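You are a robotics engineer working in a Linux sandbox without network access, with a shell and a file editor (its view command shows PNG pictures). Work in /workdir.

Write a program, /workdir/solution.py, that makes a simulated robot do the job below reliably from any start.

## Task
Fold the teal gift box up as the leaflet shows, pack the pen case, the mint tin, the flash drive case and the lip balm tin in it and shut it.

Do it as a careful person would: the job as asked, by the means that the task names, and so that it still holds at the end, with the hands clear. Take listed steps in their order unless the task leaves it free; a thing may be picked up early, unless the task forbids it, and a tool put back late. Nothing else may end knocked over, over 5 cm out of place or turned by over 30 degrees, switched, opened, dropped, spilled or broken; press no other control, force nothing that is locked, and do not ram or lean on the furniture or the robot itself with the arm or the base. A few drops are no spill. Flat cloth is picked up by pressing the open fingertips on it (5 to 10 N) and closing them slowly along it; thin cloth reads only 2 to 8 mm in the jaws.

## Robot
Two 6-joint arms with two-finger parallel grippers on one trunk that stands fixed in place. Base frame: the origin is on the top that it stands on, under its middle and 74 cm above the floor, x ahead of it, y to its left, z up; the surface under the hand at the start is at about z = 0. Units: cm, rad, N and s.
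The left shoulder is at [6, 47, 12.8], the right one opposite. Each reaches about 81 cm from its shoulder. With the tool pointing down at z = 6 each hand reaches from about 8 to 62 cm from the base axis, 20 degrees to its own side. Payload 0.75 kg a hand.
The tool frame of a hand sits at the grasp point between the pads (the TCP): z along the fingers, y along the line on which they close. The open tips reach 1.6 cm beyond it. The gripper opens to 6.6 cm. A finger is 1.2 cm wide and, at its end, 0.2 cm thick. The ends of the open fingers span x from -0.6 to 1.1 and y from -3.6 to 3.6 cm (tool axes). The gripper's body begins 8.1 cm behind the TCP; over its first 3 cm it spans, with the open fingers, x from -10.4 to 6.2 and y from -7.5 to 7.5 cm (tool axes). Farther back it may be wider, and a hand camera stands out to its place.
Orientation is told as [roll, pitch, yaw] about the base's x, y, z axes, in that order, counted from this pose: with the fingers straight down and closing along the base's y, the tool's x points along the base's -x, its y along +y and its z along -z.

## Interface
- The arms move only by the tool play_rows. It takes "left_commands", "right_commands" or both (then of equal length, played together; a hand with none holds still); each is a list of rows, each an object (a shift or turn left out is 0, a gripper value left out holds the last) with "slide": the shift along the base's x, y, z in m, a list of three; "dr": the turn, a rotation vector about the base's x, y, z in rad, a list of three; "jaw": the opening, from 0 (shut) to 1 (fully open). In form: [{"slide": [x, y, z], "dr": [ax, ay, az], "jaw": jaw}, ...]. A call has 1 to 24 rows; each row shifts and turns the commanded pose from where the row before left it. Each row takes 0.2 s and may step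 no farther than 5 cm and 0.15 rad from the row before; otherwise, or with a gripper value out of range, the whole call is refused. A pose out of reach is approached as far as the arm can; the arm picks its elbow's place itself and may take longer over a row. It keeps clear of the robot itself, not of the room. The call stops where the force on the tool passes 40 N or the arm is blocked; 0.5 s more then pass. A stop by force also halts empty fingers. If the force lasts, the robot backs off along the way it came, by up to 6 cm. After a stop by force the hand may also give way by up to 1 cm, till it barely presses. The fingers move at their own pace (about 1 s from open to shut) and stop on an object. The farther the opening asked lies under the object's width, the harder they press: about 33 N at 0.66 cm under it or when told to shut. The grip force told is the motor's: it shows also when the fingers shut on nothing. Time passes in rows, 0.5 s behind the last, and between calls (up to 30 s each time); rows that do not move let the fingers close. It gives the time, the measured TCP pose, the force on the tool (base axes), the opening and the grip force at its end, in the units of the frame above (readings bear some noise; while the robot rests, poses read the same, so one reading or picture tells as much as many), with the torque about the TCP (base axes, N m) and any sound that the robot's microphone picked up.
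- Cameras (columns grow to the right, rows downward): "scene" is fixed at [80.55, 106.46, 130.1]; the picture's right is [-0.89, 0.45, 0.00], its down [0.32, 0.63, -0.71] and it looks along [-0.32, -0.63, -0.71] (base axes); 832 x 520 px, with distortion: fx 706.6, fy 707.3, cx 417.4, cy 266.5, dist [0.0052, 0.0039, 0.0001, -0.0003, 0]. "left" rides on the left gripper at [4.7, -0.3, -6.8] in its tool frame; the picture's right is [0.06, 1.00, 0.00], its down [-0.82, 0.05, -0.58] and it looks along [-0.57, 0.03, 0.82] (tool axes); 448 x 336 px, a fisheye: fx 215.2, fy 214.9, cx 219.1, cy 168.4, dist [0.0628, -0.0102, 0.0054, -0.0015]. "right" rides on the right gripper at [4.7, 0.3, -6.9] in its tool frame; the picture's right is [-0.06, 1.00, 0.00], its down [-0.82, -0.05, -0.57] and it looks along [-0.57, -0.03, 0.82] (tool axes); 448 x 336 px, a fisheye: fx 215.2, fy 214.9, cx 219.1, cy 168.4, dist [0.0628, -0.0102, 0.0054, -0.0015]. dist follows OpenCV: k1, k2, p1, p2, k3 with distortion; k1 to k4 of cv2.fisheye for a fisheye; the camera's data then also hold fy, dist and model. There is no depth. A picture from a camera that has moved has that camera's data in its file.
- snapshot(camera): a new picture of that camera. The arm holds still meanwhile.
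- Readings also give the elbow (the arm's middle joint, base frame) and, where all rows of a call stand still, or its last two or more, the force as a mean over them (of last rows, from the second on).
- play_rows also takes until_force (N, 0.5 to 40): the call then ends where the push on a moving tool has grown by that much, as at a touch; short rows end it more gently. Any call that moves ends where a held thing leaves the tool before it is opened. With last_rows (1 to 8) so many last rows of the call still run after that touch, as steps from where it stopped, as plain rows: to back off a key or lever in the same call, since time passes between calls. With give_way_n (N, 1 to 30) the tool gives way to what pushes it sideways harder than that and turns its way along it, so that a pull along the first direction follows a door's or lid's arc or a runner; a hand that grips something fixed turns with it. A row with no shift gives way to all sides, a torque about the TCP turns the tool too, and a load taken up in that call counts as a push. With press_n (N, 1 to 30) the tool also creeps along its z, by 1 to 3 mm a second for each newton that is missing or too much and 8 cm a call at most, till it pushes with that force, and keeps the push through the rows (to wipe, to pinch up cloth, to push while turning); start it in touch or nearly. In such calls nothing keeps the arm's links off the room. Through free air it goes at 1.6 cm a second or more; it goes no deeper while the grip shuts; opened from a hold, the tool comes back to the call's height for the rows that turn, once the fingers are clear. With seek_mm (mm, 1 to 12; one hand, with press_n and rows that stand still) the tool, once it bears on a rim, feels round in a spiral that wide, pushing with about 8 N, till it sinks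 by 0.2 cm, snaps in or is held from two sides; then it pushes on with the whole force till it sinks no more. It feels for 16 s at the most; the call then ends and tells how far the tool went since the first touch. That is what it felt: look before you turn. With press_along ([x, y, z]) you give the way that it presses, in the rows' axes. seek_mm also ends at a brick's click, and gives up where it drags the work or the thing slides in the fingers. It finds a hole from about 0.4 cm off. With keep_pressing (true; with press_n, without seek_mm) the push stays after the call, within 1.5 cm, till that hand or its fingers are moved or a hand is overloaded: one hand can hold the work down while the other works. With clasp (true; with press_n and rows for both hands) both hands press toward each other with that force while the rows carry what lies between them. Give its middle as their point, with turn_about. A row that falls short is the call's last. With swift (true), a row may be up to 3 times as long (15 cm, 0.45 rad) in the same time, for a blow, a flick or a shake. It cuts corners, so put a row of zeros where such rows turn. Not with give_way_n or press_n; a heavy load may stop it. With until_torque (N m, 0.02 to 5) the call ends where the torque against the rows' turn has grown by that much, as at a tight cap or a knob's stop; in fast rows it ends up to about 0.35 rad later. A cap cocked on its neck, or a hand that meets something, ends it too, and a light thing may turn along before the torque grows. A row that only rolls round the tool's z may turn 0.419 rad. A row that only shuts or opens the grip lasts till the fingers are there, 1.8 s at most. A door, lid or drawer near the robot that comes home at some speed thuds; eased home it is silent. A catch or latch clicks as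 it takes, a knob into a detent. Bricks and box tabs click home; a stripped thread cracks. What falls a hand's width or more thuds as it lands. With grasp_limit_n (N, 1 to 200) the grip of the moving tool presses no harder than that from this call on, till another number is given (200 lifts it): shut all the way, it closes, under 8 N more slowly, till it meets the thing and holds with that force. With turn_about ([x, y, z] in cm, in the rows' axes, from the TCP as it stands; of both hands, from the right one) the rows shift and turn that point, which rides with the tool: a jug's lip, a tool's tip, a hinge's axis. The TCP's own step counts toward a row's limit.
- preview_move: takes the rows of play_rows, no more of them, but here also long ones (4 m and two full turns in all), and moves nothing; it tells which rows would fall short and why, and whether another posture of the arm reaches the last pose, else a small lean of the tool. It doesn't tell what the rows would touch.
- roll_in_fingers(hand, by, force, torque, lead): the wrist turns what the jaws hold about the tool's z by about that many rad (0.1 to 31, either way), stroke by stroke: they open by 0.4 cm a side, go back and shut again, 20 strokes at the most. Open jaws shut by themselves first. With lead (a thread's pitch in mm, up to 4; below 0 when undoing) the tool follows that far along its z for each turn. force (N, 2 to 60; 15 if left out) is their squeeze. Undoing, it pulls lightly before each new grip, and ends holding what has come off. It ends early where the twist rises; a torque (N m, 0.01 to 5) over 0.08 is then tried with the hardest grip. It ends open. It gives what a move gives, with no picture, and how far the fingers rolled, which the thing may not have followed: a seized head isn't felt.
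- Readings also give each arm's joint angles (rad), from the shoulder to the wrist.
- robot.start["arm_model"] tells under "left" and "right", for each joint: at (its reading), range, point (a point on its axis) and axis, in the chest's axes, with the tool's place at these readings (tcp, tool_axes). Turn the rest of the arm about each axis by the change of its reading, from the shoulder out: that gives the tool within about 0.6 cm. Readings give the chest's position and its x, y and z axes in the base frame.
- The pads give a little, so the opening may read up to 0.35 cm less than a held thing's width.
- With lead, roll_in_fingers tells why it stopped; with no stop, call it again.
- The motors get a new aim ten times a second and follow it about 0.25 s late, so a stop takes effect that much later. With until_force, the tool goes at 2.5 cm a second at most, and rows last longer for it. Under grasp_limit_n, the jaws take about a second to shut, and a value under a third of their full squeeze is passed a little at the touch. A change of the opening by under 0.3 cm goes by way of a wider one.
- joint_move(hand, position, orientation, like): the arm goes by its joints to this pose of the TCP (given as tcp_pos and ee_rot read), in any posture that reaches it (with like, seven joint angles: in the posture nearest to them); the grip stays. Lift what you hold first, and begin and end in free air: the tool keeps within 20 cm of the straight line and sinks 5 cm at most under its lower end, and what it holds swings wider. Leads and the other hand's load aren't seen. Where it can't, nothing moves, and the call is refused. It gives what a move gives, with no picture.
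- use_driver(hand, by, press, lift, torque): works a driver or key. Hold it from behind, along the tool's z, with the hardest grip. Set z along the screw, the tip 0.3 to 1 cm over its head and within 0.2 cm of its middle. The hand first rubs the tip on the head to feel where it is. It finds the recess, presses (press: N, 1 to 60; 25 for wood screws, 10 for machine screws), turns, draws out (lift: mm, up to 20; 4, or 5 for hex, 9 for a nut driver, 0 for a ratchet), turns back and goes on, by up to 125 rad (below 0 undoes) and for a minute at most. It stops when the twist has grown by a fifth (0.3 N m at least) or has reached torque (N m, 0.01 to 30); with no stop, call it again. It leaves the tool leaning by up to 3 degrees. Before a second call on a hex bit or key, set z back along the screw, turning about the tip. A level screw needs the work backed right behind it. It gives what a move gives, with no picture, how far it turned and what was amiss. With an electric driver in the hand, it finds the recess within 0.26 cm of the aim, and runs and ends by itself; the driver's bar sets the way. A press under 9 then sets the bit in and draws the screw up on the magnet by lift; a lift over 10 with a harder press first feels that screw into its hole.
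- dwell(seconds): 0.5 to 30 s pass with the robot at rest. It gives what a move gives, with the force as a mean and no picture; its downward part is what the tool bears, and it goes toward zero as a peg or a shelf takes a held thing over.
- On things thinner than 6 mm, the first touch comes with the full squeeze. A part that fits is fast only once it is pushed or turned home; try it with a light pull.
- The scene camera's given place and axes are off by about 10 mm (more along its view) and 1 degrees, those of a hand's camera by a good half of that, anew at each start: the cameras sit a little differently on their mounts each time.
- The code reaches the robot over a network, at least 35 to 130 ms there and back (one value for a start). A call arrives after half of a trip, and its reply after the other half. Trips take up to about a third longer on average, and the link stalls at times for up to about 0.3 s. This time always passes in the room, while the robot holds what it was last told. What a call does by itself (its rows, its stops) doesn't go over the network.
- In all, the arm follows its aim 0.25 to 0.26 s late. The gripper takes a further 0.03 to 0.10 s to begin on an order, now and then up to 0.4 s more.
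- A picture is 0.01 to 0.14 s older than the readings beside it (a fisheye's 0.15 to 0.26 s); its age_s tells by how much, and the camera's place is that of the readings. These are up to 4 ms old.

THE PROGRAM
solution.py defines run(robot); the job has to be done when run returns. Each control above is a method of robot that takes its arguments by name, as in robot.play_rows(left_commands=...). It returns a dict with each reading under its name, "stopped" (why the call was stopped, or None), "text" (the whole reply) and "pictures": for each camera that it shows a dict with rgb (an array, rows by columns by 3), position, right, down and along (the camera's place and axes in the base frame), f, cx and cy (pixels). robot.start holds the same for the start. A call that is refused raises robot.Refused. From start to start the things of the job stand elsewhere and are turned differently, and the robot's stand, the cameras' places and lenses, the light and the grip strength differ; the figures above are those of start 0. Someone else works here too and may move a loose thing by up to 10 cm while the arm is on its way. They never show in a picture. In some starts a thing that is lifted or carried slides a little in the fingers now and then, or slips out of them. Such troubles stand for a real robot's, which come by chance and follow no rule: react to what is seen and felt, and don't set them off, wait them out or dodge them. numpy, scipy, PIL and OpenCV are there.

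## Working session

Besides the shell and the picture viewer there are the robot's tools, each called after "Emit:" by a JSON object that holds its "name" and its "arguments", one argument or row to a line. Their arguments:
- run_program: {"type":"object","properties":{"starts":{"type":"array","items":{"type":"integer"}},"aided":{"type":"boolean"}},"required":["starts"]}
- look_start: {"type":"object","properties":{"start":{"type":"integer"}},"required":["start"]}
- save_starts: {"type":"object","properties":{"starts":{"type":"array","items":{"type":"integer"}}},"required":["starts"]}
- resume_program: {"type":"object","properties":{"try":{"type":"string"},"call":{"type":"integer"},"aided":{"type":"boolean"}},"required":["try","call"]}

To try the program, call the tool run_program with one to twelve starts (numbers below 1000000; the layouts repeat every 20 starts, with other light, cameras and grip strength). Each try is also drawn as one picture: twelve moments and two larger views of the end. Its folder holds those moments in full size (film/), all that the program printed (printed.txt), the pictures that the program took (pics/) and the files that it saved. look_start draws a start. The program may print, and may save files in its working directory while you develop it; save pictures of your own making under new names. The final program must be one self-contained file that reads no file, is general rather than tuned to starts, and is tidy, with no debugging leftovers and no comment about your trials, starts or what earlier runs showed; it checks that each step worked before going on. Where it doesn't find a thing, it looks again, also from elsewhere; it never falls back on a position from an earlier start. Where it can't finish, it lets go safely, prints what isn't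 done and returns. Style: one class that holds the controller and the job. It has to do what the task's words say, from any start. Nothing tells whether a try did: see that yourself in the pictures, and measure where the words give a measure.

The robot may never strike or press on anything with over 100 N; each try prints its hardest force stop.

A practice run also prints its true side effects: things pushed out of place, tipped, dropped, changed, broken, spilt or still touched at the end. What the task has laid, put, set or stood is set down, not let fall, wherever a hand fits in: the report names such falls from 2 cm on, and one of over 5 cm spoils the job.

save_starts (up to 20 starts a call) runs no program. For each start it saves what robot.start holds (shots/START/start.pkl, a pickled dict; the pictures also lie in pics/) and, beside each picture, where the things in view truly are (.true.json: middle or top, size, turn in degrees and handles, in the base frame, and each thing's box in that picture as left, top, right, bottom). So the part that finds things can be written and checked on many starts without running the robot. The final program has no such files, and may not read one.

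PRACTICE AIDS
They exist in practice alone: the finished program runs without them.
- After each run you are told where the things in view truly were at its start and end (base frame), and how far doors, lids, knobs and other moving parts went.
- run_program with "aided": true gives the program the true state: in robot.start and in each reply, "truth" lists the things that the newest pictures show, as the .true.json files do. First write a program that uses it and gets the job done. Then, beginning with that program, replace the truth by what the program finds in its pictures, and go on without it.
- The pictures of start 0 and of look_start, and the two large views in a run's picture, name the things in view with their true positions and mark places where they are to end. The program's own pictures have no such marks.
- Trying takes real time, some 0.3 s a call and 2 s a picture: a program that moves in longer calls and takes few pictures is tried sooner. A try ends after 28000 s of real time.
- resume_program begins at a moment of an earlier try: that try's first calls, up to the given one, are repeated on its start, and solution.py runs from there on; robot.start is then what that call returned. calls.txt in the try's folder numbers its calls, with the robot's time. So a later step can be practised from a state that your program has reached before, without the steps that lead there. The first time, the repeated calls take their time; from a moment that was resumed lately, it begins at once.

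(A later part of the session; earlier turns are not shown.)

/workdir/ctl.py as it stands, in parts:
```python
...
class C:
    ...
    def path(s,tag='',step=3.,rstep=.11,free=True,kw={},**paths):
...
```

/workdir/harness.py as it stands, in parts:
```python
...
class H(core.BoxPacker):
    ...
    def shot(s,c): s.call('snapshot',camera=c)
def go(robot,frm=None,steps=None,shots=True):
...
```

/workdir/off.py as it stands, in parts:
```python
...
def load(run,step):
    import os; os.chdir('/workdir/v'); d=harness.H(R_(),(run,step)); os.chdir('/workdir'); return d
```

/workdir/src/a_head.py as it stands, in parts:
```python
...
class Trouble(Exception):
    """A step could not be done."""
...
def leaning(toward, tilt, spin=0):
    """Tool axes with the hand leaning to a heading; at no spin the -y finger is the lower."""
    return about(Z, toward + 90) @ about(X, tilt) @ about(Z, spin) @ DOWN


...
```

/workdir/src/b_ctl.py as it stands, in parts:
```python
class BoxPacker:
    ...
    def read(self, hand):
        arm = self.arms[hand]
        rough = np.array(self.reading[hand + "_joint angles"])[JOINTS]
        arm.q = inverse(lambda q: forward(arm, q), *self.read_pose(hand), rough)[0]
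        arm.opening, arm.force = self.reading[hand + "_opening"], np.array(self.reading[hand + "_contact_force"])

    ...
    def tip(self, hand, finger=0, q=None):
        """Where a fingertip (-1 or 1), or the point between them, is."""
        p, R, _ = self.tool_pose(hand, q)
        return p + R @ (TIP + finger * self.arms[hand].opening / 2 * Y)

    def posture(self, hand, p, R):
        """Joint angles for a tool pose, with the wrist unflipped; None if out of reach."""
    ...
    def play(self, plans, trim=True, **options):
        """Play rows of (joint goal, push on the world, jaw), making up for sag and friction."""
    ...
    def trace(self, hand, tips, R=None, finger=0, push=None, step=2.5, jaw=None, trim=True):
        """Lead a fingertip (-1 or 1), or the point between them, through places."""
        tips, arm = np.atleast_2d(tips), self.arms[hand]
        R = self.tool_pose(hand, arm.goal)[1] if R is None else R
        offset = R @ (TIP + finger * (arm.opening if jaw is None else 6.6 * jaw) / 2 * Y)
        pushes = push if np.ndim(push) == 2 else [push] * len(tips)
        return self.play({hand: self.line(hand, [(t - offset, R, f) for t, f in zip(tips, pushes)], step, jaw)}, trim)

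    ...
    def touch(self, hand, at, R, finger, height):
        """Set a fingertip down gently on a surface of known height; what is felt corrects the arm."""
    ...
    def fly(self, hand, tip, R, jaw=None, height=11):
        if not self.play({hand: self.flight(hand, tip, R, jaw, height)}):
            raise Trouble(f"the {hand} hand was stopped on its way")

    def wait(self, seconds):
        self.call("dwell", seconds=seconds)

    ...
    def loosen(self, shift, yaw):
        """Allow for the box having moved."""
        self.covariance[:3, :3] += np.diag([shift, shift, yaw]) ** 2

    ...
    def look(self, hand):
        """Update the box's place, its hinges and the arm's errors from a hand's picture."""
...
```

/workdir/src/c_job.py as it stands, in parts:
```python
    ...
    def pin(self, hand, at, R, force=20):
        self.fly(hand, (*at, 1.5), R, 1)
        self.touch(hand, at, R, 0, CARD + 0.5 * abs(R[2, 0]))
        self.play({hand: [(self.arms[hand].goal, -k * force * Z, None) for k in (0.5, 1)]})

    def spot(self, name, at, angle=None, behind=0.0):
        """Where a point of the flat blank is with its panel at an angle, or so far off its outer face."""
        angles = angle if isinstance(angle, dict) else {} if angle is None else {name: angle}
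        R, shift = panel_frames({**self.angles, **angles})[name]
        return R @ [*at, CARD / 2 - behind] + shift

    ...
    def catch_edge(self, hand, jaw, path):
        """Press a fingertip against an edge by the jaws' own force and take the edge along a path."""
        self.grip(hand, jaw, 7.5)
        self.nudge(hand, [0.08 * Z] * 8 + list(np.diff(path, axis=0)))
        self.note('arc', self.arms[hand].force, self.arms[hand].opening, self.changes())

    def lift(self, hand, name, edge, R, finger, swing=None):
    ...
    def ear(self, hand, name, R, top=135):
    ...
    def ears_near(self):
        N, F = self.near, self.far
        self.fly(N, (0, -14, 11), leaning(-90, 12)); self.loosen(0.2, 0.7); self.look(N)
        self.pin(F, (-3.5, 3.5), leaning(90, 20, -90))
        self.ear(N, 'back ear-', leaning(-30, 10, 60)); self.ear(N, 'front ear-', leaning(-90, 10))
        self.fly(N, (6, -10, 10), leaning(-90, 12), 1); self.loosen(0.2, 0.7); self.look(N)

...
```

```bash
cd /workdir; cat src/b_ctl.py
```

```text
class BoxPacker:
    """Holds the two-arm controller, what is known of the box, and the job."""

    def __init__(self, robot):
        self.robot, self.reading = robot, robot.start
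        self.arms = {hand: self.new_arm(hand, k) for k, hand in enumerate(("left", "right"))}
        # One filter holds the box's place and heading, then the errors of both arms.
        self.state = np.zeros(3 + 2 * len(ARM_SIGMA))
        self.covariance = np.diag(np.r_[2, 2, 3, ARM_SIGMA, ARM_SIGMA] ** 2)
        self.angles = dict.fromkeys(NAMES, 0.0)
        self.doubt = dict.fromkeys(NAMES, 0.2)
        self.near, self.far = "right", "left"
        for hand in self.arms:
            self.read(hand)
            self.arms[hand].command = self.read_pose(hand)
            self.hold_here(hand)

    # ------------------------------------------------------------ arms

    def new_arm(self, hand, number):
        model, chest = self.reading["arm_model"][hand], np.array([0, 0, 12.8])
        axes = np.array(model["axis"], float)[JOINTS]
        left, _, right = np.linalg.svd(np.array(model["tool_axes"]).T)
        first = 3 + number * len(ARM_SIGMA)
        return SimpleNamespace(
            at=np.array(model["at"])[JOINTS], axes=axes / np.linalg.norm(axes, axis=1)[:, None],
            points=np.array(model["point"])[JOINTS] + chest, tcp=np.array(model["tcp"]) + chest,
            tool=left @ right, limits=np.array(model["range"])[JOINTS], mount=None,
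            errors=slice(first, first + len(ARM_SIGMA)), drift=np.zeros(6), trim=np.zeros(3))

    def call(self, control, **arguments):
        reply = getattr(self.robot, control)(**arguments)
        if control != "snapshot":
            self.reading = reply
            for hand in self.arms:
                self.read(hand)
        return reply

    def read_pose(self, hand):
        turned = Rotation.from_euler("xyz", self.reading[hand + "_ee_rot"]).as_matrix()
        return np.array(self.reading[hand + "_tcp_pos"], float), turned @ DOWN

    def read(self, hand):
        arm = self.arms[hand]
        rough = np.array(self.reading[hand + "_joint angles"])[JOINTS]
        arm.q = inverse(lambda q: forward(arm, q), *self.read_pose(hand), rough)[0]
        arm.opening, arm.force = self.reading[hand + "_opening"], np.array(self.reading[hand + "_contact_force"])

    def hold_here(self, hand):
        """Plan on from where the arm has come to rest."""
        arm = self.arms[hand]
        arm.goal, arm.aim, arm.push, arm.trim = arm.q.copy(), arm.q.copy(), np.zeros(3), np.zeros(3)

    def box_frame(self, state=None):
        x, y, yaw = (self.state if state is None else state)[:3]
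        return about(Z, yaw), np.array([x, y, 0])

    def tool_pose(self, hand, q=None, state=None):
        """The tool's true place, axes and Jacobian in the box's frame."""
        arm, (B, origin) = self.arms[hand], self.box_frame(state)
        p, R, J = actual(arm, arm.q if q is None else q, (self.state if state is None else state)[arm.errors])
        return (p - origin) @ B, B.T @ R, np.vstack([B.T @ J[:3], B.T @ J[3:]])

    def tip(self, hand, finger=0, q=None):
        """Where a fingertip (-1 or 1), or the point between them, is."""
        p, R, _ = self.tool_pose(hand, q)
        return p + R @ (TIP + finger * self.arms[hand].opening / 2 * Y)

    def posture(self, hand, p, R):
        """Joint angles for a tool pose, with the wrist unflipped; None if out of reach."""
        arm, (B, origin) = self.arms[hand], self.box_frame()
        wrist = B @ (p - 20 * R[:, 2]) + origin - arm.points[1]
        waist, x_axis = -np.arctan2(wrist[1], wrist[0]), B @ R[:, 0]
        seed = np.array([waist, 0.3, 1.6, 0, 1.2, waist + np.arctan2(-x_axis[1], -x_axis[0])])
        q, miss = inverse(lambda q: self.tool_pose(hand, q), p, R, seed)
        q = (q + np.pi) % (2 * np.pi) - np.pi
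        inside = (q > arm.limits[:, 0] + 0.08).all() and (q < arm.limits[:, 1] - 0.08).all()
        return q if miss < 0.05 and inside and q[2] > 0.3 and q[4] > 0.15 else None

    def play(self, plans, trim=True, **options):
        """Play rows of (joint goal, push on the world, jaw), making up for sag and friction."""
        rows = {hand: [] for hand in plans}
        for k in range(max(map(len, plans.values()))):
            steps = {}
            for hand, plan in plans.items():
                arm, (q, push, jaw) = self.arms[hand], plan[min(k, len(plan) - 1)]
                _, _, J, weight = forward(arm, q)
                arm.trim = arm.trim * np.exp(-np.linalg.norm(J[:3] @ (q - arm.goal)) / 8)
                aim = q + J[:3].T @ (self.box_frame()[0] @ push) / 100 / STIFFNESS
                moving = abs(aim - arm.aim) > np.radians(0.06)
                arm.drift = np.where(moving, np.sign(aim - arm.aim), arm.drift)
                arm.goal, arm.push, arm.aim = q, push, np.where(moving, aim, arm.aim)
                p, R = forward(arm, aim - SAG * weight + (FRICTION + LOAD_FRICTION * abs(weight)) * arm.drift)[:2]
                steps[hand] = (p + arm.trim - arm.command[0], turn_of(R @ arm.command[1].T), jaw)
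                arm.command = (p + arm.trim, R)
            parts = 1 + int(max(max(np.linalg.norm(s[0]) / 4.9, np.linalg.norm(s[1]) / 0.148) for s in steps.values()))
            for hand, (shift, turned, jaw) in steps.items():
                row = {"slide": list(shift / 100 / parts), "dr": list(turned / parts)}
                rows[hand] += [row if jaw is None else dict(row, jaw=float(jaw))] * parts
        for first in range(0, len(rows[hand]), 24):
            part = {hand + "_commands": r[first:first + 24] for hand, r in rows.items()}
            reply = self.call("play_rows", **part, **options)
            if reply["stopped"] or "out of reach" in reply["text"]:
                self.take_up_stop(reply)
                return False
        for hand in plans:
            arm = self.arms[hand]
            if trim and not arm.push.any():
                arm.trim += np.clip(0.8 * (forward(arm, arm.goal)[0] - forward(arm, arm.q)[0]), -0.3, 0.3)
                arm.aim = arm.q.copy()
        return True

    def take_up_stop(self, reply):
        """Work out the commanded poses after a call that was stopped or fell short."""
        for hand, arm in self.arms.items():
            if reply["stopped"]:
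                arm.command = self.read_pose(hand)
            elif hand + " hand out of reach" in reply["text"]:
                arm.command = forward(arm, arm.q - SAG * forward(arm, arm.q)[3])[:2]
            else:
                continue
            self.hold_here(hand)

    def line(self, hand, poses, step=2.5, jaw=None):
        """Rows that go straight through tool poses (place, axes, push)."""
        arm, plan = self.arms[hand], []
        q, (p0, R0, _), push0 = arm.goal, self.tool_pose(hand, arm.goal), arm.push
        for p, R, push in poses:
            turned, push = turn_of(R @ R0.T), np.zeros(3) if push is None else np.array(push, float)
            count = 1 + int(max(np.linalg.norm(p - p0) / step, np.linalg.norm(turned) / 0.11))
            for t in np.arange(1, count + 1) / count:
                q, miss = inverse(lambda a: self.tool_pose(hand, a), p0 + t * (p - p0), turn(t * turned) @ R0, q)
                if miss > 0.5:
                    raise Trouble(f"the {hand} hand cannot reach its place")
                plan.append((q, push0 + t * (push - push0), jaw))
            p0, R0, push0 = p, R, push
        return plan

    def trace(self, hand, tips, R=None, finger=0, push=None, step=2.5, jaw=None, trim=True):
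        """Lead a fingertip (-1 or 1), or the point between them, through places."""
        tips, arm = np.atleast_2d(tips), self.arms[hand]
        R = self.tool_pose(hand, arm.goal)[1] if R is None else R
        offset = R @ (TIP + finger * (arm.opening if jaw is None else 6.6 * jaw) / 2 * Y)
        pushes = push if np.ndim(push) == 2 else [push] * len(tips)
        return self.play({hand: self.line(hand, [(t - offset, R, f) for t, f in zip(tips, pushes)], step, jaw)}, trim)

    def nudge(self, hand, shifts):
        """Shift the commanded pose row by row, with no allowance for friction."""
        arm, shifts = self.arms[hand], np.array(shifts) @ self.box_frame()[0].T
        arm.command = (arm.command[0] + shifts.sum(0), arm.command[1])
        reply = self.call("play_rows", **{hand + "_commands": [{"slide": list(s / 100)} for s in shifts]})
        if reply["stopped"]:
            self.take_up_stop(reply)

    def lighten(self, hand, force):
        """Rest on what is touched with little force, ready to rise."""
        arm = self.arms[hand]
        arm.drift = np.sign(np.linalg.solve(forward(arm, arm.q)[2], np.r_[Z, 0, 0, 0]))
        arm.aim = arm.q + forward(arm, arm.q)[2][2] * -force / 100 / STIFFNESS
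        self.play({hand: [(arm.q, -force * Z, None)]})

    def grip(self, hand, jaw, force):
        """Move the jaws, with a limit to their squeeze."""
        reply = self.call("play_rows", **{hand + "_commands": [{"jaw": float(jaw)}]}, grasp_limit_n=force)
        if reply["stopped"]:
            self.take_up_stop(reply)

    def touch(self, hand, at, R, finger, height):
        """Set a fingertip down gently on a surface of known height; what is felt corrects the arm."""
        arm = self.arms[hand]
        self.trace(hand, [(*at, height + 0.9), (*at, height + 0.3)], R, finger, step=0.6, trim=False)
        for z in np.arange(height + 0.15, height - 1, -0.13):
            before = self.tip(hand, finger)[2]
            self.trace(hand, (*at, z), R, finger, trim=False)
            if before - self.tip(hand, finger)[2] < 0.05 and arm.force[2] > 4 or arm.force[2] > 11:
                break
        else:
            raise Trouble(f"the {hand} hand felt no surface")
        felt, state = self.tip(hand, finger)[2], self.state
        slope = np.zeros(len(state))
        for k in range(len(state))[arm.errors]:
            self.state = state + 1e-5 * np.eye(len(state))[k]
            slope[k] = (self.tip(hand, finger)[2] - felt) / 1e-5
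        self.covariance[arm.errors.start + 8, arm.errors.start + 8] += 0.08 ** 2
        gain = self.covariance @ slope / (slope @ self.covariance @ slope + 0.03 ** 2)
        self.state = state + gain * (height - felt)
        self.covariance -= np.outer(gain, slope @ self.covariance)
        self.note('touch', hand, round(felt - height, 2), arm.force)
        self.hold_here(hand)

    def rise(self, hand, height):
        """Rows that take the fingertips straight up to a height."""
        p, R, _ = self.tool_pose(hand, self.arms[hand].goal)
        return self.line(hand, [(p + max(0.0, height - (p + R @ TIP)[2]) * Z, R, None)], 3.5)

    def flight(self, hand, tip, R, jaw=None, height=11):
        """Rows that rise, cross by the joints and come down with the fingertips' middle at a place."""
        p = np.array(tip, float) - R @ TIP
        over = self.posture(hand, p + max(0.0, height - tip[2]) * Z, R)
        if over is None:
            raise Trouble(f"the {hand} hand cannot reach its place")
        plan = self.rise(hand, height)
        start = plan[-1][0]
        way = np.linalg.norm(self.tool_pose(hand, over)[0] - self.tool_pose(hand, start)[0])
        count = 1 + int(max(way / 3.5, abs(over - start).max() / 0.12))
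        plan += [(start + t * (over - start), np.zeros(3), jaw) for t in np.arange(1, count + 1) / count]
        for z in np.linspace(height, tip[2], 2 + int((height - tip[2]) / 2.5))[1:] if tip[2] < height else []:
            over = inverse(lambda q: self.tool_pose(hand, q), p + (z - tip[2]) * Z, R, over)[0]
            plan.append((over, np.zeros(3), jaw))
        return plan

    def fly(self, hand, tip, R, jaw=None, height=11):
        if not self.play({hand: self.flight(hand, tip, R, jaw, height)}):
            raise Trouble(f"the {hand} hand was stopped on its way")

    def wait(self, seconds):
        self.call("dwell", seconds=seconds)

    def park(self, hand):
        """Swing a hand out to its own side by the joints; this also makes its command known."""
        arm = self.arms[hand]
        self.play({hand: self.rise(hand, 16)})
        place = np.array([30, np.sign(arm.points[1, 1]) * 44, 24])
        self.call("joint_move", hand=hand, position=place.tolist(), orientation=[0, 0, 0])
        arm.command = (place, DOWN)
        self.hold_here(hand)

    # ------------------------------------------------------------ looking

    def picture(self, hand):
        """A hand camera's picture, with the camera's true place in the box's frame."""
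        self.wait(0.5)
        arm, camera = self.arms[hand], self.call("snapshot", camera=hand)["pictures"][hand]
        if arm.mount is None or arm.mount[1] < 0.8 and arm.opening > 6:
            p, R = self.read_pose(hand)
            mount = mount_from_fingers(carried(camera, R.T, -p @ R), arm.opening)
            if arm.mount is None or mount[1] > arm.mount[1]:
                arm.mount = mount
        p, R, _ = self.tool_pose(hand)
        return carried(dict(arm.mount[0], rgb=camera["rgb"]), R, p)

    def loosen(self, shift, yaw):
        """Allow for the box having moved."""
        self.covariance[:3, :3] += np.diag([shift, shift, yaw]) ** 2

    def expect(self, name, angle, doubt):
        self.angles[name], self.doubt[name] = angle, doubt

    def match(self, hand, camera):
        """Fit the box to a hand's picture; gives the filter's next values and the match's tally."""
        pivot, (_, R, _) = self.tip(hand), self.tool_pose(hand)
        H = np.zeros((6, len(self.state)))
        for k in [0, 1, 2, *range(len(self.state))[self.arms[hand].errors]]:
            p, turned, _ = self.tool_pose(hand, state=self.state + 1e-5 * np.eye(len(self.state))[k])
            H[:, k] = np.r_[p + turned @ TIP - pivot, turn_of(turned @ R.T)] / 1e-5
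        covariance = self.covariance.copy()
        shifts = self.arms[hand].errors.start + np.arange(6, 9)
        covariance[shifts, shifts] += 0.07 ** 2
        spread = H @ covariance @ H.T + np.diag([0.04] * 3 + [0.005] * 3) ** 2
        prior = np.diag(np.r_[np.zeros(6), [self.doubt[n] for n in NAMES]] ** 2)
        prior[:6, :6] = spread
        x, after, in_view, matched = fit_box(camera, pivot, self.angles, prior)
        gain = covariance @ H.T @ np.linalg.inv(spread)
        return SimpleNamespace(
            state=self.state + gain @ x[:6], covariance=covariance - gain @ (spread - after[:6, :6]) @ gain.T,
            angles={n: self.angles[n] + c for n, c in zip(NAMES, x[6:])},
            doubt={n: min(self.doubt[n], max(1.5, 2 * s)) for n, s in zip(NAMES, np.sqrt(np.diag(after))[6:])},
            in_view=dict(zip(NAMES, in_view)), matched=dict(zip(NAMES, matched)),
            good=matched.sum() >= 30 and matched.sum() > 0.6 * in_view.sum())

    def look(self, hand):
        """Update the box's place, its hinges and the arm's errors from a hand's picture."""
        camera = self.picture(hand)
        found = self.match(hand, camera)
        if not found.good:
            self.loosen(1.0, 3.0)
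            found = self.match(hand, camera)
        if found.good:
            self.state, self.covariance = found.state, found.covariance
            self.angles, self.doubt = found.angles, found.doubt
        return found
```

```bash
cd /workdir; cat src/c_job.py; cat harness.py; cat solution.py; cat L; cat off.py
```

```text
    # ------------------------------------------------------------ the job

    def find_blank(self):
        for hand in self.arms:
            self.park(hand)
        camera = self.call("snapshot", camera="scene")["pictures"]["scene"]
        score, self.state[:3] = search_box(camera, self.angles, np.array([22, 0, 0]), (30, 180))
        if self.box_frame()[0][1, 1] < 0:
            self.near, self.far = self.far, self.near
        N, F = self.near, self.far
        self.play({N: self.flight(N, (0, -13, 14), leaning(-90, 15), 1), F: self.flight(F, (0, 13, 14), leaning(90, 25, 180), 1)})
        self.look(N); self.look(F)
        self.play({N: self.flight(N, (3, -11, 7), leaning(-90, 15, 70), 1, 8), F: self.flight(F, (2, 14, 7), leaning(90, 25, 240), 1, 8)})
        self.look(N); self.look(F)

    def pin(self, hand, at, R, force=20):
        self.fly(hand, (*at, 1.5), R, 1)
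        self.touch(hand, at, R, 0, CARD + 0.5 * abs(R[2, 0]))
        self.play({hand: [(self.arms[hand].goal, -k * force * Z, None) for k in (0.5, 1)]})

    def spot(self, name, at, angle=None, behind=0.0):
        """Where a point of the flat blank is with its panel at an angle, or so far off its outer face."""
        angles = angle if isinstance(angle, dict) else {} if angle is None else {name: angle}
        R, shift = panel_frames({**self.angles, **angles})[name]
        return R @ [*at, CARD / 2 - behind] + shift

    def outward(self, name):
        axis = PANELS[name][2]
        return np.array([-axis[1], axis[0], 0.0])

    def catch_edge(self, hand, jaw, path):
        """Press a fingertip against an edge by the jaws' own force and take the edge along a path."""
        self.grip(hand, jaw, 7.5)
        self.nudge(hand, [0.08 * Z] * 8 + list(np.diff(path, axis=0)))
        self.note('arc', self.arms[hand].force, self.arms[hand].opening, self.changes())

    def lift(self, hand, name, edge, R, finger, swing=None):
        swing = swing or (lambda a: {name: a})
        out, low = self.outward(name), 0.2 * np.sqrt(1 - R[2, 2] ** 2)
        above = self.spot(name, edge, swing(0)) + out + 2.5 * Z
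        self.fly(hand, above - finger * 3.3 * R[:, 1], R, 1)
        for _ in range(6):
            self.loosen(0.2, 0.7); self.look(hand)
            if self.spot(name, edge)[2] > 0.55:
                return
            self.touch(hand, (self.spot(name, edge) + 0.35 * out)[:2], R, finger, low)
            self.lighten(hand, 6)
            self.catch_edge(hand, 0, [self.spot(name, edge, swing(a)) for a in range(4, 41, 4)])
            self.grip(hand, 1, 200)
            self.trace(hand, [above + Z, above], R, finger, step=1)
            for hinge, angle in swing(10).items():
                self.expect(hinge, angle, 0.8 * angle)
        raise Trouble("could not lift the " + name)

    def bend(self, hand, name, edge, R, finger, top=126, hold=5):
        out, start = self.outward(name), self.angles[name]
        under = self.spot(name, edge) + 0.35 * out
        self.trace(hand, [under + 0.5 * out + Z, (*under[:2], max(0.15, under[2] - 1))], R, finger, step=0.7)
        self.catch_edge(hand, 0.5, [self.spot(name, edge, a) for a in np.linspace(start, 55, 9)])
        inside = edge - 1.1 * out[:2]
        self.trace(hand, [self.spot(name, inside, a, 0.2) for a in np.linspace(65, top, 7)], R, finger, step=1, trim=False)
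        self.wait(hold)
        self.trace(hand, [self.spot(name, inside, a, 0.2) for a in np.linspace(top, 55, 5)] + [self.spot(name, edge, 55) + 4 * Z], R, finger)
        self.expect(name, 0.6 * (top - 5), 10); self.loosen(0.2, 0.7); self.look(hand)

    def ear(self, hand, name, R, top=135):
        su, sv = 1 if 'front' in name else -1, 1 if '+' in name else -1
        at = lambda a: self.spot(name, (11 * su, 12.6 * sv), a, 0.7)
        self.fly(hand, at(-18), R, 0, 8)
        self.trace(hand, [at(a) for a in np.linspace(-18, top, 10)], step=1.2, trim=False)
        self.wait(1)
        self.trace(hand, [at(a) for a in np.linspace(top, 55, 4)] + [at(55) + 5 * Z])
        self.expect(name, 0.6 * (top - 10), 12)

    def side_near(self):
        N, F = self.near, self.far
        self.pin(F, (1, 4), leaning(90, 20, -90))
        self.lift(N, 'side-', (2, -14.35), leaning(-90, 9.5), -1)
        self.bend(N, 'side-', (2, -14.35), leaning(-90, 13), -1)

    def side_far(self):
        N, F = self.near, self.far
        self.fly(F, (0, 14, 11), leaning(90, 15, 180))
        self.pin(N, (0, -4), leaning(-90, 12, -90))
        self.lift(F, 'side+', (0, 14.35), leaning(90, 9.5, 180), 1)
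        self.bend(F, 'side+', (0, 14.35), leaning(90, 16, 180), 1)

    def ears_far(self):
        N, F = self.near, self.far
        self.ear(F, 'back ear+', leaning(60, 20, 180)); self.ear(F, 'front ear+', leaning(100, 20, 180))

    def ears_near(self):
        N, F = self.near, self.far
        self.fly(N, (0, -14, 11), leaning(-90, 12)); self.loosen(0.2, 0.7); self.look(N)
        self.pin(F, (-3.5, 3.5), leaning(90, 20, -90))
        self.ear(N, 'back ear-', leaning(-30, 10, 60)); self.ear(N, 'front ear-', leaning(-90, 10))
        self.fly(N, (6, -10, 10), leaning(-90, 12), 1); self.loosen(0.2, 0.7); self.look(N)

    def front_up(self):
        N, F = self.near, self.far
        self.lift(N, 'inner', (16.95, -1), leaning(0, 9.5), -1, lambda a: {'top': a / 2, 'inner': a / 2})

    STEPS = 'find_blank side_near side_far ears_far ears_near front_up'.split()
import sys,pickle,copy,glob,numpy as np,cv2
np.set_printoptions(precision=2,suppress=True,linewidth=200)
def load():
    import types; m=types.ModuleType('core'); sys.modules['core']=m
    exec(compile(''.join(open(f).read() for f in sorted(glob.glob('/workdir/src/*.py'))),'core','exec'),m.__dict__); return m
core=load()
TN={'front wall':'front','wall top':'top','inner wall':'inner','back wall':'back','lid':'lid','lid flap':'flap'}
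for w,g in(('left','-'),('right','+')): TN.update({w+' side':'side'+g,w+' front ear':'front ear'+g,w+' back ear':'back ear'+g,w+' lid wing':'wing'+g})
sh=lambda n:n.replace('front ear','fe').replace('back ear','be').replace('side','s').replace('wing','w')
class H(core.BoxPacker):
    def __init__(s,robot,frm=None):
        s.f=open('log.txt','w'); s.n=0; s.tang={}; s.tbox=None; s.pics=[]; s.states={}; s.last={}; s.titems={}
        if frm:
            st=pickle.load(open(glob.glob(f'/workdir/runs/{frm[0]}*/states.pkl')[0],'rb'))[frm[1]]
            s.__dict__.update(st); s.robot=robot
        else: super().__init__(robot); s.truth(robot.start)
    def note(s,*a): print(s.n,*a,file=s.f,flush=True)
    def truth(s,r):
        for t in r.get('truth') or []:
            if t['name']=='teal gift box': s.tbox=(*t['centre'],t['yaw'],t['tilt'])
            elif 'now' in t: s.tang[TN[t['name'][14:]]]=t['now']
            else: s.titems[t['name']]=t
    def changes(s):
        o=[f'{sh(k)}={v:.0f}' for k,v in s.tang.items() if abs(v-s.last.get(k,0))>.9]
        s.last.update({k:v for k,v in s.tang.items() if abs(v-s.last.get(k,0))>.9})
        if s.tbox and np.abs(np.array(s.tbox)-s.last.get('box',0)).max()>.15: o.append('box%s'%list(s.tbox)); s.last['box']=np.array(s.tbox)
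        return ' '.join(o)
    def call(s,control,**k):
        s.n+=1; r=super().call(control,**k); s.truth(r)
        ex=[l[:170] for l in r['text'].split('\n') if l and not l.startswith(('left_','right_','clock','chest','left joints','right joints','stops so far'))] if control!='snapshot' else []
        if ex: s.note('  TXT',ex)
        if control=='dwell' and k['seconds']>.6: s.note('wait',s.changes())
        if control=='snapshot':
            for c,p in r['pictures'].items(): cv2.imwrite(f'p{s.n:03d}{c[0]}.png',p['rgb'][:,:,::-1])
        return r
    def play(s,plans,*a,**k):
        ok=super().play(plans,*a,**k); o=[]
        for h in plans:
            A=s.arms[h]; e=s.tip(h)-s.tip(h,q=A.goal)
            o.append(f"{h[0]} e{e.round(1)} F{A.force.round().astype(int)}" if abs(e).max()>.35 or abs(A.force).max()>12 else '')
        c=s.changes()
        if c or any(o): s.note(sys._getframe(2).f_code.co_name,*o,c)
        return ok
    def match(s,h,cam):
        s.pics.append((s.n,h,cam,s.snapshot(),)); t0=s.tip(h); f=super().match(h,cam); old=s.state; s.state=f.state; d=s.tip(h)-t0; s.state=old
        s.note('look',h[0],'' if f.good else 'BAD',f'{sum(f.matched.values())}/{sum(f.in_view.values())}','d',d,' '.join(f'{sh(n)}={f.angles[n]:.0f}~{f.doubt[n]:.0f}({s.tang.get(n,np.nan):.0f})' for n in f.angles if s.doubt[n]>2))
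        return f
    def snapshot(s):
        d={k:v for k,v in s.__dict__.items() if k not in('f','robot','pics','states')}
        d['reading']={k:v for k,v in s.reading.items() if k not in('pictures','truth')}
        return copy.deepcopy(d)
    def shot(s,c): s.call('snapshot',camera=c)
def go(robot,frm=None,steps=None,shots=True):
    d=H(robot,frm)
    if steps is None: steps=d.STEPS[d.STEPS.index(frm[1]) if frm else 0:]
    try:
        for st in steps:
            d.states[st]=d.snapshot(); d.note('=====',st,d.reading['clock']); getattr(d,st)()
        d.states['end']=d.snapshot(); d.note('===== end',d.reading['clock'])
    except core.Trouble as e: d.note('TROUBLE',e)
    finally:
        pickle.dump(d.states,open('states.pkl','wb')); pickle.dump(d.pics,open('pics.pkl','wb'))
    for c in('left','right','scene') if shots else (): d.shot(c)
import sys; sys.path.insert(0,'/workdir')
import harness
def run(robot): harness.go(robot)
#!/bin/bash
# show the log of the n newest runs
cd /workdir; for d in $(ls -d runs/* | tail -${1:-1}); do echo "## $d"; cut -c1-${W:-210} $d/log.txt; grep -A30 Traceback $d/printed.txt | tail -8; done
import sys,pickle,glob,numpy as np
import harness
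from core import *
class R_: start=None
def load(run,step):
    import os; os.chdir('/workdir/v'); d=harness.H(R_(),(run,step)); os.chdir('/workdir'); return d
```

View /workdir/start0/pics/000_scene.png

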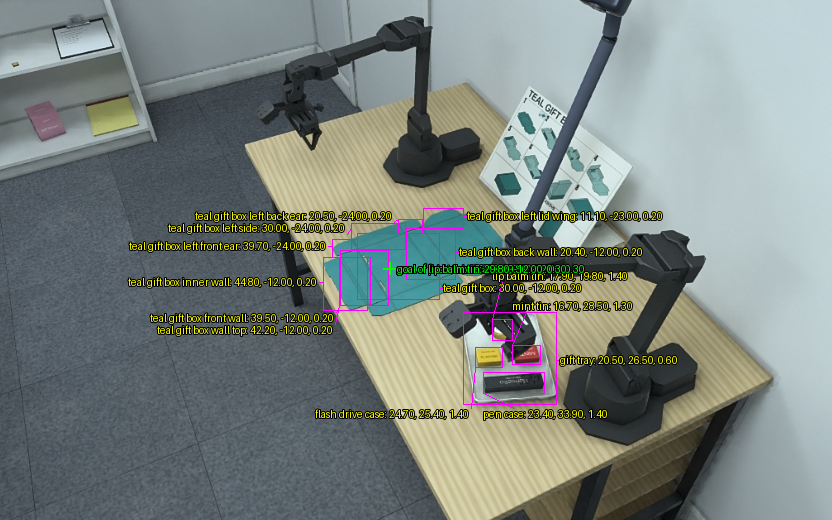

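```bash
cd /workdir; ls runs | tail -8; ls runs/027_start0; ls v | head -80; ./L 2 | grep -v " touch . e" | cut -c1-190
```

```text
021_start6
022_start6
023_start6
024_start6
025_start6
026_start6
027_start0
027_start6
calls.txt
film
film.png
log.txt
p005s.png
p008r.png
p010l.png
p013r.png
p015l.png
p023r.png
p033r.png
p043r.png
p051r.png
p060l.png
p070l.png
p078l.png
p089r.png
p106r.png
p109r.png
p121r.png
p130r.png
p131l.png
p132r.png
p133s.png
pics
pics.pkl
printed.txt
solution.py
states.pkl
a.png
b.png
log.txt
m.png
m0.png
m1.png
m2.png
m3.png
## runs/027_start0
0 ===== find_blank 0.0
1 find_blank  box[30.0, -12.0, 0.2, 90.0, 0]
8 look r  220/234 d [-2.75 -1.38 -0.14] 
10 look l  245/254 d [-0.45 -0.09 -0.  ] 
13 look r  211/244 d [-0.13 -0.   -0.02] 
15 look l  188/201 d [0.02 0.08 0.01] 
15 ===== side_near 17.1
19 touch left 0.13 [ 1.9 -3.1  8. ]
20 side_near l e[-0.  0. -0.] F[  8 -16  22] 
23 look r  115/126 d [-0.05 -0.05  0.06] 
26 touch right 0.15 [-0.7 -1.7 16.1]
29 arc [ 0.9 -0.2 -3.2] 0.01 box[29.9, -11.8, 0.2, 90.0, 0]
33 look r  110/122 d [ 0.05 -0.23  0.07] s-=1~2(0)
36 touch right 0.1 [0.9 0.3 7.4]
39 arc [ -3.5 -12.8  -0.7] 2.6 s-=36
41 lift  s-=12 box[29.9, -11.6, 0.2, 90.0, 0]
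43 look r  108/122 d [-0.02 -0.09  0.05] s-=12~2(12)
46 arc [ 0.1 -6.3 -2.6] 3.45 s-=52
47 bend  s-=120
48 wait s-=122
49 bend  s-=70
51 look r  124/146 d [ 0.05  0.04 -0.03] s-=71~2(70)
51 ===== side_far 86.1
52 side_far  box[29.8, -11.2, 0.2, 90.0, 0]
56 touch right 0.11 [-0.6 -1.2  8.6]
57 side_far r e[-0. -0. -0.] F[ 7  8 20] 
60 look l  124/125 d [ 0.05 -0.52  0.12] 
63 touch left 0.13 [0.1 0.1 7.4]
66 arc [-4.2 16.3  2.4] 2.36 s+=36 box[29.7, -11.5, 0.2, 91.0, 0]
68 lift  s+=12
70 look l  97/99 d [0.22 0.2  0.07] s+=13~2(12)
71 bend l e[ 0.2 -0.4  0.6] F[ 2 -2  4] 
73 arc [-1.2  7.7  0.9] 3.87 s+=65 box[29.7, -11.6, 0.2, 90.0, 0]
74 bend l e[ 0.   0.5 -0.1] F[-6 14  0] s+=121
75 wait s+=123
76 bend  s+=71
78 look l  115/126 d [-0.07  0.04 -0.04] s+=72~2(71)
78 ===== ears_far 142.9
80 ear l e[-0.4 -0.1  0.2] F[-3  1  4] s+=92 be+=149
81 wait be+=150
82 ear  s+=71 be+=81
84 ear l e[0.4 0.  0.2] F[  8 -10   0] s+=83 fe+=145
85 wait 
86 ear l e[-0.   0.1 -0.5] F[-1  1 -4] s+=71 fe+=79
86 ===== ears_near 164.0
87 ears_near  box[29.5, -11.8, 0.2, 90.0, 0]
89 look r  178/185 d [0.45 0.07 0.  ] fe+=79~8(79) be+=81~2(81)
90 pin l e[-0.1 -0.2  0.6] F[ 1 -3  6] s+=92 be+=79 box[29.6, -10.5, 0.2, 89.0, 0]
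93 touch left 1.2 [-0.1 -5.  10.1]
94 ears_near l e[-0.1  0.1 -0.1] F[  5 -13  20] back=1 box[29.6, -10.4, 0.3, 89.0, 1]
96 ear  s-=94 be-=1 back=0 s+=71 be+=79 box[29.7, -8.9, 0.2, 89.0, 0]
97 wait 
98 ear  s-=70
101 ear r e[ 1.  -0.6  0.1] F[14  2  0] fe-=4 s-=94 box[28.7, -9.2, 0.2, 83.0, 0]
102 wait 
103 ear  fe-=0 s-=70
104 ears_near r e[-0.  -0.  -0.5] F[2 3 1] 
106 look r BAD 60/157 d [ 0.41 -0.62 -0.19] fe+=82~2(79) fe-=75~12(0) be-=75~12(0)
106 look r  125/155 d [ 2.33 -1.3   0.04] fe+=80~2(79) fe-=75~12(0) be-=75~12(0)
106 ===== front_up 208.1
109 look r  78/103 d [-0.12  0.02 -0.08] fe-=75~12(0) be-=75~12(0)
114 touch right -0.08 [ 3.5  2.2 11.9]
117 arc [ 1.5  2.7 -1.4] 0.04 box[28.4, -9.3, 0.2, 81.0, 0]
121 look r  83/102 d [0.27 0.47 0.01] top=1~4(1) inner=1~4(1) fe-=75~12(0) be-=75~12(0)
123 touch right 0.0 [-3.6 -3.2  4.3]
126 arc [12.9  3.1  1.1] 1.17 be-=0 front=2 top=33 inner=15 box[28.1, -9.3, 0.2, 79.0, 0]
128 lift  front=1 top=12 inner=-0
130 look r  84/104 d [0.34 0.63 0.  ] top=7~4(12) inner=5~4(-0) fe-=75~12(0) be-=75~12(0)
130 ===== end 250.7
## runs/027_start6
0 ===== find_blank 0.0
1 find_blank  box[20.0, -17.0, 0.2, 90.0, 0]
8 look r  197/213 d [0.57 2.02 0.99] 
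10 look l  228/247 d [0.38 0.57 1.05] 
13 look r  174/202 d [-0.18  0.02 -0.21] 
15 look l  169/181 d [-0.02  0.1  -0.17] 
15 ===== side_near 18.7
20 touch left 0.16 [-1.   4.9  5.5]
21 side_near l e[-0.   0.1 -0. ] F[  5 -17  20] 
24 look r  95/107 d [-0.04  0.04  0.06] 
27 touch right 0.13 [ 0.4  1.2 12.7]
30 arc [-0.1 -0.4 -3.6] 0.44 s-=2 box[19.9, -16.8, 0.2, 90.0, 0]
34 look r  86/100 d [-0.01 -0.2   0.06] s-=2~2(2)
38 touch right 0.06 [ 0.8  0.  12.4]
41 arc [ 1.  -8.4 -1.6] 2.7 s-=51
43 lift  s-=22
45 look r  85/98 d [ 0.16 -0.12  0.02] s-=23~2(22)
48 arc [-2.  -4.7 -6.5] 3.36 s-=59 box[19.9, -16.6, 0.2, 90.0, 0]
49 bend r e[-0.1 -0.4 -0.1] F[-4 -7  2] s-=119
50 wait s-=121
51 bend  s-=70
53 look r  107/114 d [-0.    0.03 -0.04] s-=71~2(70)
53 ===== side_far 93.7
54 side_far  box[19.7, -16.2, 0.2, 90.0, 0]
59 touch right -0.04 [-1.2 -2.4 13.8]
60 side_far r e[ 0. -0. -0.] F[ 2  5 23] 
63 look l  118/126 d [ 0.13 -0.69  0.08] 
68 touch left 0.09 [-0.5  2.2 10.4]
71 arc [-1.7  4.7 -1.8] 1.59 s+=6
75 look l  106/112 d [-0.08  0.08  0.06] s+=7~2(6)
78 arc [-2.6 12.4 -0.5] 3.42 s+=71
79 bend l e[ 0.   0.3 -0.2] F[-3 14  0] s+=122
80 wait s+=123
81 bend  s+=71
83 look l  115/123 d [ 0.    0.02 -0.01] s+=72~2(71)
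83 ===== ears_far 154.4
85 ear  s+=93 be+=144
86 wait 
87 ear  s+=71 be+=78
89 ear l e[ 0.4 -0.   0.3] F[  5 -10   0] fe+=142 s+=84
90 wait fe+=143
91 ear  fe+=77 s+=72
91 ===== ears_near 175.5
92 ears_near  box[19.6, -16.6, 0.2, 90.0, 0]
94 look r  84/85 d [ 0.2   0.28 -0.04] fe+=75~12(77) be+=75~12(78)
94 TROUBLE the left hand cannot reach its place
```

```bash
cd /workdir; python mont.py v/m.png 2 1.5 runs/027_start0/p089r.png runs/027_start0/p106r.png runs/027_start0/p130r.png runs/027_start0/p131l.png; cat mont.py crop.py; ls pics | head; cat shots/0/*.true.json | head -60
```

```text
import sys, cv2, numpy as np
# usage: mont.py out cols scale files...
out,cols,sc=sys.argv[1],int(sys.argv[2]),float(sys.argv[3])
ims=[]
import os
if os.path.exists(out): os.remove(out)
for f in [f for f in sys.argv[4:] if os.path.exists(f)]:
    im=cv2.imread(f); im=cv2.resize(im,None,fx=sc,fy=sc,interpolation=cv2.INTER_CUBIC if sc>1 else cv2.INTER_AREA)
    cv2.putText(im,f.split('/')[-1][:-4],(4,16),0,.55,(0,255,255),1,cv2.LINE_AA); ims.append(im)
H=max(i.shape[0] for i in ims); W=max(i.shape[1] for i in ims)
rows=(len(ims)+cols-1)//cols
M=np.zeros((rows*H,cols*W,3),np.uint8)
for k,i in enumerate(ims): M[k//cols*H:k//cols*H+i.shape[0],k%cols*W:k%cols*W+i.shape[1]]=i
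cv2.imwrite(out,M)
import sys,cv2,numpy as np
# crop.py out cols scale x0 y0 x1 y1 files
o,cols,sc=sys.argv[1],int(sys.argv[2]),float(sys.argv[3]); x0,y0,x1,y1=map(int,sys.argv[4:8]); ims=[]
for f in sys.argv[8:]:
    im=cv2.resize(cv2.imread(f)[y0:y1,x0:x1],None,fx=sc,fy=sc,interpolation=cv2.INTER_CUBIC); cv2.putText(im,f.split('/')[-1][:-4],(4,16),0,.55,(0,255,255),1,cv2.LINE_AA); ims.append(im)
while len(ims)%cols: ims.append(ims[0]*0)
cv2.imwrite(o,np.vstack([np.hstack(ims[i:i+cols]) for i in range(0,len(ims),cols)]))cat: 'shots/0/*.true.json': No such file or directory
```

View /workdir/v/m.png

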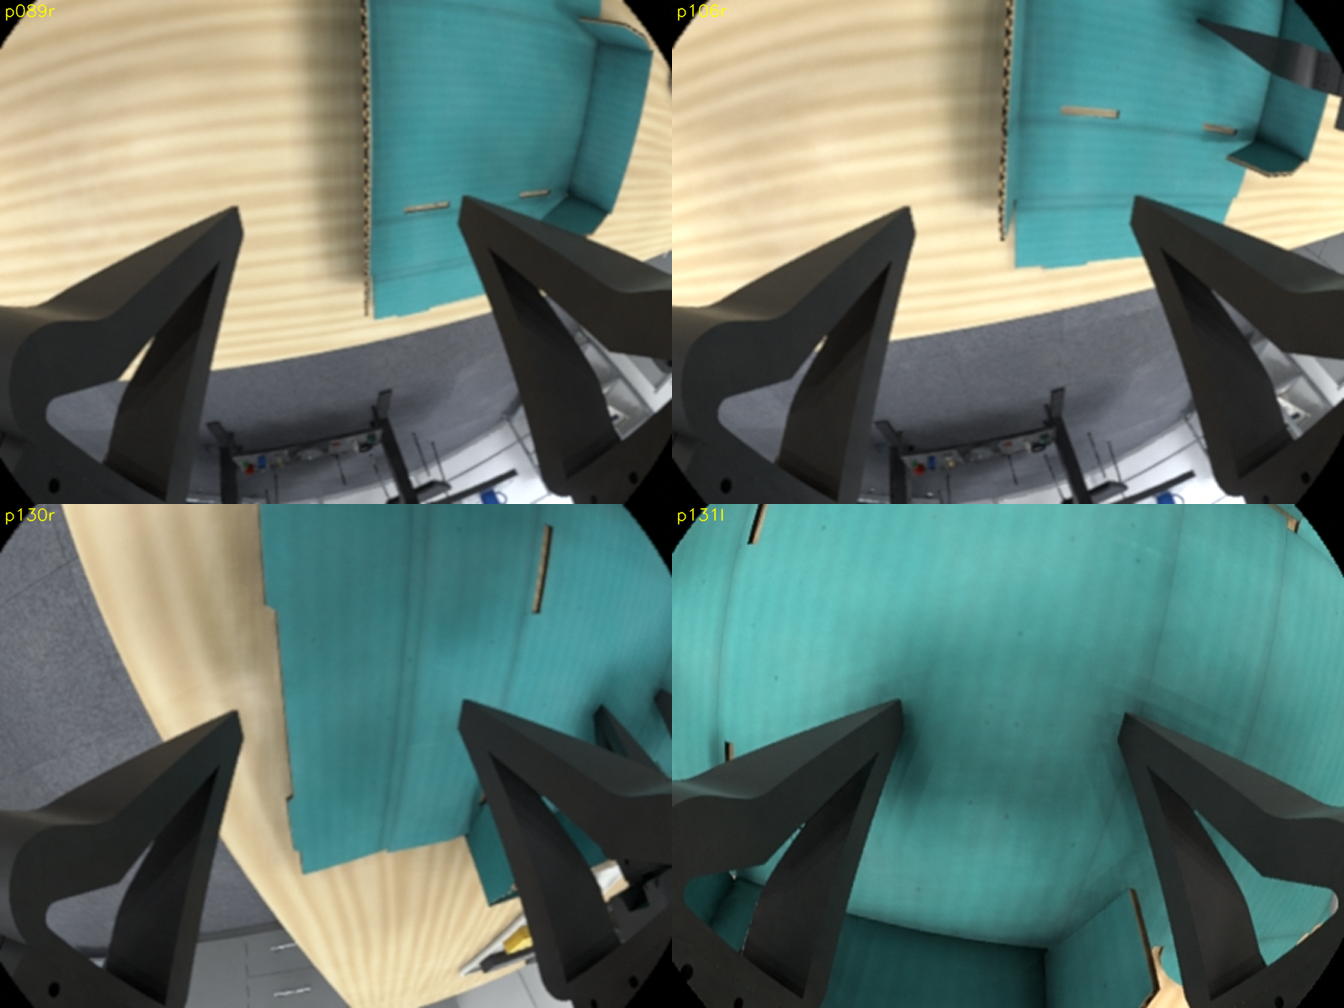

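```bash
cd /workdir; cat > t10.py <<'E'
from off import *
d=load('027_start6','ears_near')
F=d.far; N=d.near
print(d.state[:3], d.arms[F].q, d.tip(F), d.arms[F].limits)
for at in [(1,4),(-3.5,3.5),(0,3),(0,2),(-2,0)]:
  for tw in (90,):
    for lean in (20,25,30,35):
        R=leaning(tw,lean,-90)
        print(at,lean,[None if q is None else q.round(2) for q in [d.posture(F,np.array([*at,z])-R@TIP,R) for z in (0.3,11)]])
E
python t10.py
```

```text
[ 20.29 -16.11   0.07] [1.15 0.73 0.93 0.02 1.18 1.34] [9.95 7.43 8.76] [[-3.05  3.05]
 [-1.82  1.22]
 [ 0.03  3.11]
 [-3.05  3.05]
 [-1.83  2.2 ]
 [-3.05  3.05]]
(1, 4) 20 [array([1.31, 0.8 , 1.09, 0.04, 0.94, 2.87]), array([1.31, 0.72, 0.88, 0.02, 1.24, 2.91])]
(1, 4) 25 [array([1.3 , 0.75, 1.21, 0.1 , 0.79, 2.82]), array([1.3 , 0.64, 1.04, 0.06, 1.07, 2.87])]
(1, 4) 30 [array([1.29, 0.71, 1.32, 0.18, 0.65, 2.74]), array([1.29, 0.58, 1.17, 0.11, 0.92, 2.83])]
(1, 4) 35 [array([1.28, 0.68, 1.42, 0.3 , 0.51, 2.61]), array([1.28, 0.53, 1.29, 0.18, 0.77, 2.76])]
(-3.5, 3.5) 20 [array([1.39, 0.78, 1.13, 0.01, 0.92, 2.97]), None]
(-3.5, 3.5) 25 [array([1.39, 0.73, 1.26, 0.05, 0.76, 2.93]), array([1.39, 0.62, 1.08, 0.02, 1.04, 2.97])]
(-3.5, 3.5) 30 [array([1.38, 0.69, 1.36, 0.11, 0.61, 2.87]), array([1.38, 0.56, 1.22, 0.06, 0.89, 2.93])]
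(-3.5, 3.5) 35 [array([1.37, 0.66, 1.46, 0.21, 0.47, 2.76]), array([1.37, 0.51, 1.33, 0.11, 0.74, 2.88])]
(0, 3) 20 [array([1.33, 0.83, 1.04, 0.03, 0.97, 2.9 ]), array([1.33, 0.75, 0.81, 0.01, 1.27, 2.93])]
(0, 3) 25 [array([1.32, 0.77, 1.17, 0.08, 0.81, 2.85]), array([1.33, 0.67, 0.98, 0.05, 1.09, 2.9 ])]
(0, 3) 30 [array([1.32, 0.73, 1.28, 0.15, 0.66, 2.78]), array([1.32, 0.61, 1.13, 0.09, 0.93, 2.86])]
(0, 3) 35 [array([1.31, 0.7 , 1.38, 0.26, 0.52, 2.67]), array([1.31, 0.56, 1.25, 0.16, 0.78, 2.8 ])]
(0, 2) 20 [array([1.34, 0.87, 0.95, 0.02, 1.01, 2.91]), array([1.34, 0.81, 0.7 , 0.01, 1.32, 2.94])]
(0, 2) 25 [array([1.33, 0.81, 1.1 , 0.07, 0.84, 2.87]), array([1.33, 0.72, 0.9 , 0.04, 1.13, 2.91])]
(0, 2) 30 [array([1.32, 0.76, 1.22, 0.14, 0.69, 2.8 ]), array([1.32, 0.65, 1.06, 0.09, 0.96, 2.87])]
(0, 2) 35 [array([1.31, 0.73, 1.32, 0.24, 0.55, 2.7 ]), array([1.31, 0.59, 1.19, 0.15, 0.81, 2.82])]
(-2, 0) 20 [array([1.38, 0.94, 0.81, 0.  , 1.07, 2.97]), None]
(-2, 0) 25 [array([1.37, 0.87, 0.98, 0.04, 0.89, 2.93]), array([1.37, 0.8 , 0.75, 0.02, 1.19, 2.97])]
(-2, 0) 30 [array([1.37, 0.82, 1.12, 0.09, 0.73, 2.88]), array([1.37, 0.71, 0.94, 0.05, 1.01, 2.94])]
(-2, 0) 35 [array([1.36, 0.78, 1.23, 0.17, 0.58, 2.8 ]), array([1.36, 0.65, 1.09, 0.1 , 0.84, 2.89])]
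```

```bash
cd /workdir; python - <<'E'
import re
s=open('src/c_job.py').read()
a=s.index("    def pin("); b=s.index("    def spot(")
s=s[:a]+'''    def pin(self, hand, at, R, jaw=1, force=20):
        self.fly(hand, (*at, 1.5), R, jaw)
        self.touch(hand, at, R, 0, CARD + 0.5 * abs(R[2, 0]))
        self.play({hand: [(self.arms[hand].goal, -k * force * Z, None) for k in (0.5, 1)]})

'''+s[b:]
a=s.index("    def ears_near(")
s=s[:a]+'''    def ears_near(self):
        N, F = self.near, self.far
        self.fly(N, (0, -14, 11), leaning(-90, 12)); self.loosen(0.2, 0.7); self.look(N)
        self.pin(F, (-1, 2.5), leaning(80, 28, -90), 0.3)
        self.ear(N, 'back ear-', leaning(-30, 10, 60)); self.ear(N, 'front ear-', leaning(-90, 10))
        self.fly(N, (6, -10, 10), leaning(-90, 12), 1); self.loosen(0.2, 0.7); self.look(N)

    def front_lift(self):
        N, F = self.near, self.far
        self.lift(N, 'inner', (16.95, -2.5), leaning(0, 9.5, 180), 1, lambda a: {'top': a / 2, 'inner': a / 2})

    def wall(self, r, v, stages, behind=0.0, count=4):
        """Places of a point on the inner wall as the front wall and its roll go through stages."""
        stages = np.array(stages, float)
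        between = np.arange(count * (len(stages) - 1) + 1) / count
        front, roll = (np.interp(between, np.arange(len(stages)), k) for k in stages.T)
        return [self.spot('inner', (12.5 + r, v), {'front': f, 'top': t / 2, 'inner': t / 2}, behind) for f, t in zip(front, roll)]

    def front_up(self):
        N, F, v = self.near, self.far, -2.5
        R, under = leaning(0, 13, 180), self.spot('inner', (16.95, v)) + 0.35 * X
        self.trace(N, [under + 0.5 * X + Z, (*under[:2], max(0.15, under[2] - 1))], R, 1, step=0.7)
        self.catch_edge(N, 0.5, self.wall(4.45, v, [(0, self.angles['top'] + self.angles['inner']), (5, 55)], 0, 9))
        for st in [(15, 55), (45, 55), (70, 55), (90, 55), (92, 75), (92, 100)]:
            self.trace(N, self.wall(3.3, v, [st], 0.2), R, 1, step=1, trim=False); self.shot(N)
        self.wait(3)
        self.trace(N, self.wall(3.3, v, [(92, 100), (90, 55), (40, 40)], 0.2), R, 1)
        self.shot(N)

    STEPS = 'find_blank side_near side_far ears_far ears_near front_lift front_up'.split()
'''
open('src/c_job.py','w').write(s)
s=open('src/b_ctl.py').read()
s=s.replace('''        felt, state = self.tip(hand, finger)[2], self.state
''','''        felt, state = self.tip(hand, finger)[2], self.state
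        if felt > height + 0.55:
            raise Trouble(f"the {hand} hand met something on its way down")
''')
open('src/b_ctl.py','w').write(s)
E
cat > solution.py <<'E'
import sys; sys.path.insert(0,'/workdir')
import harness
def run(robot): harness.go(robot,frm=('027_start6','ears_near'))
E
```

```text
(no output)
```

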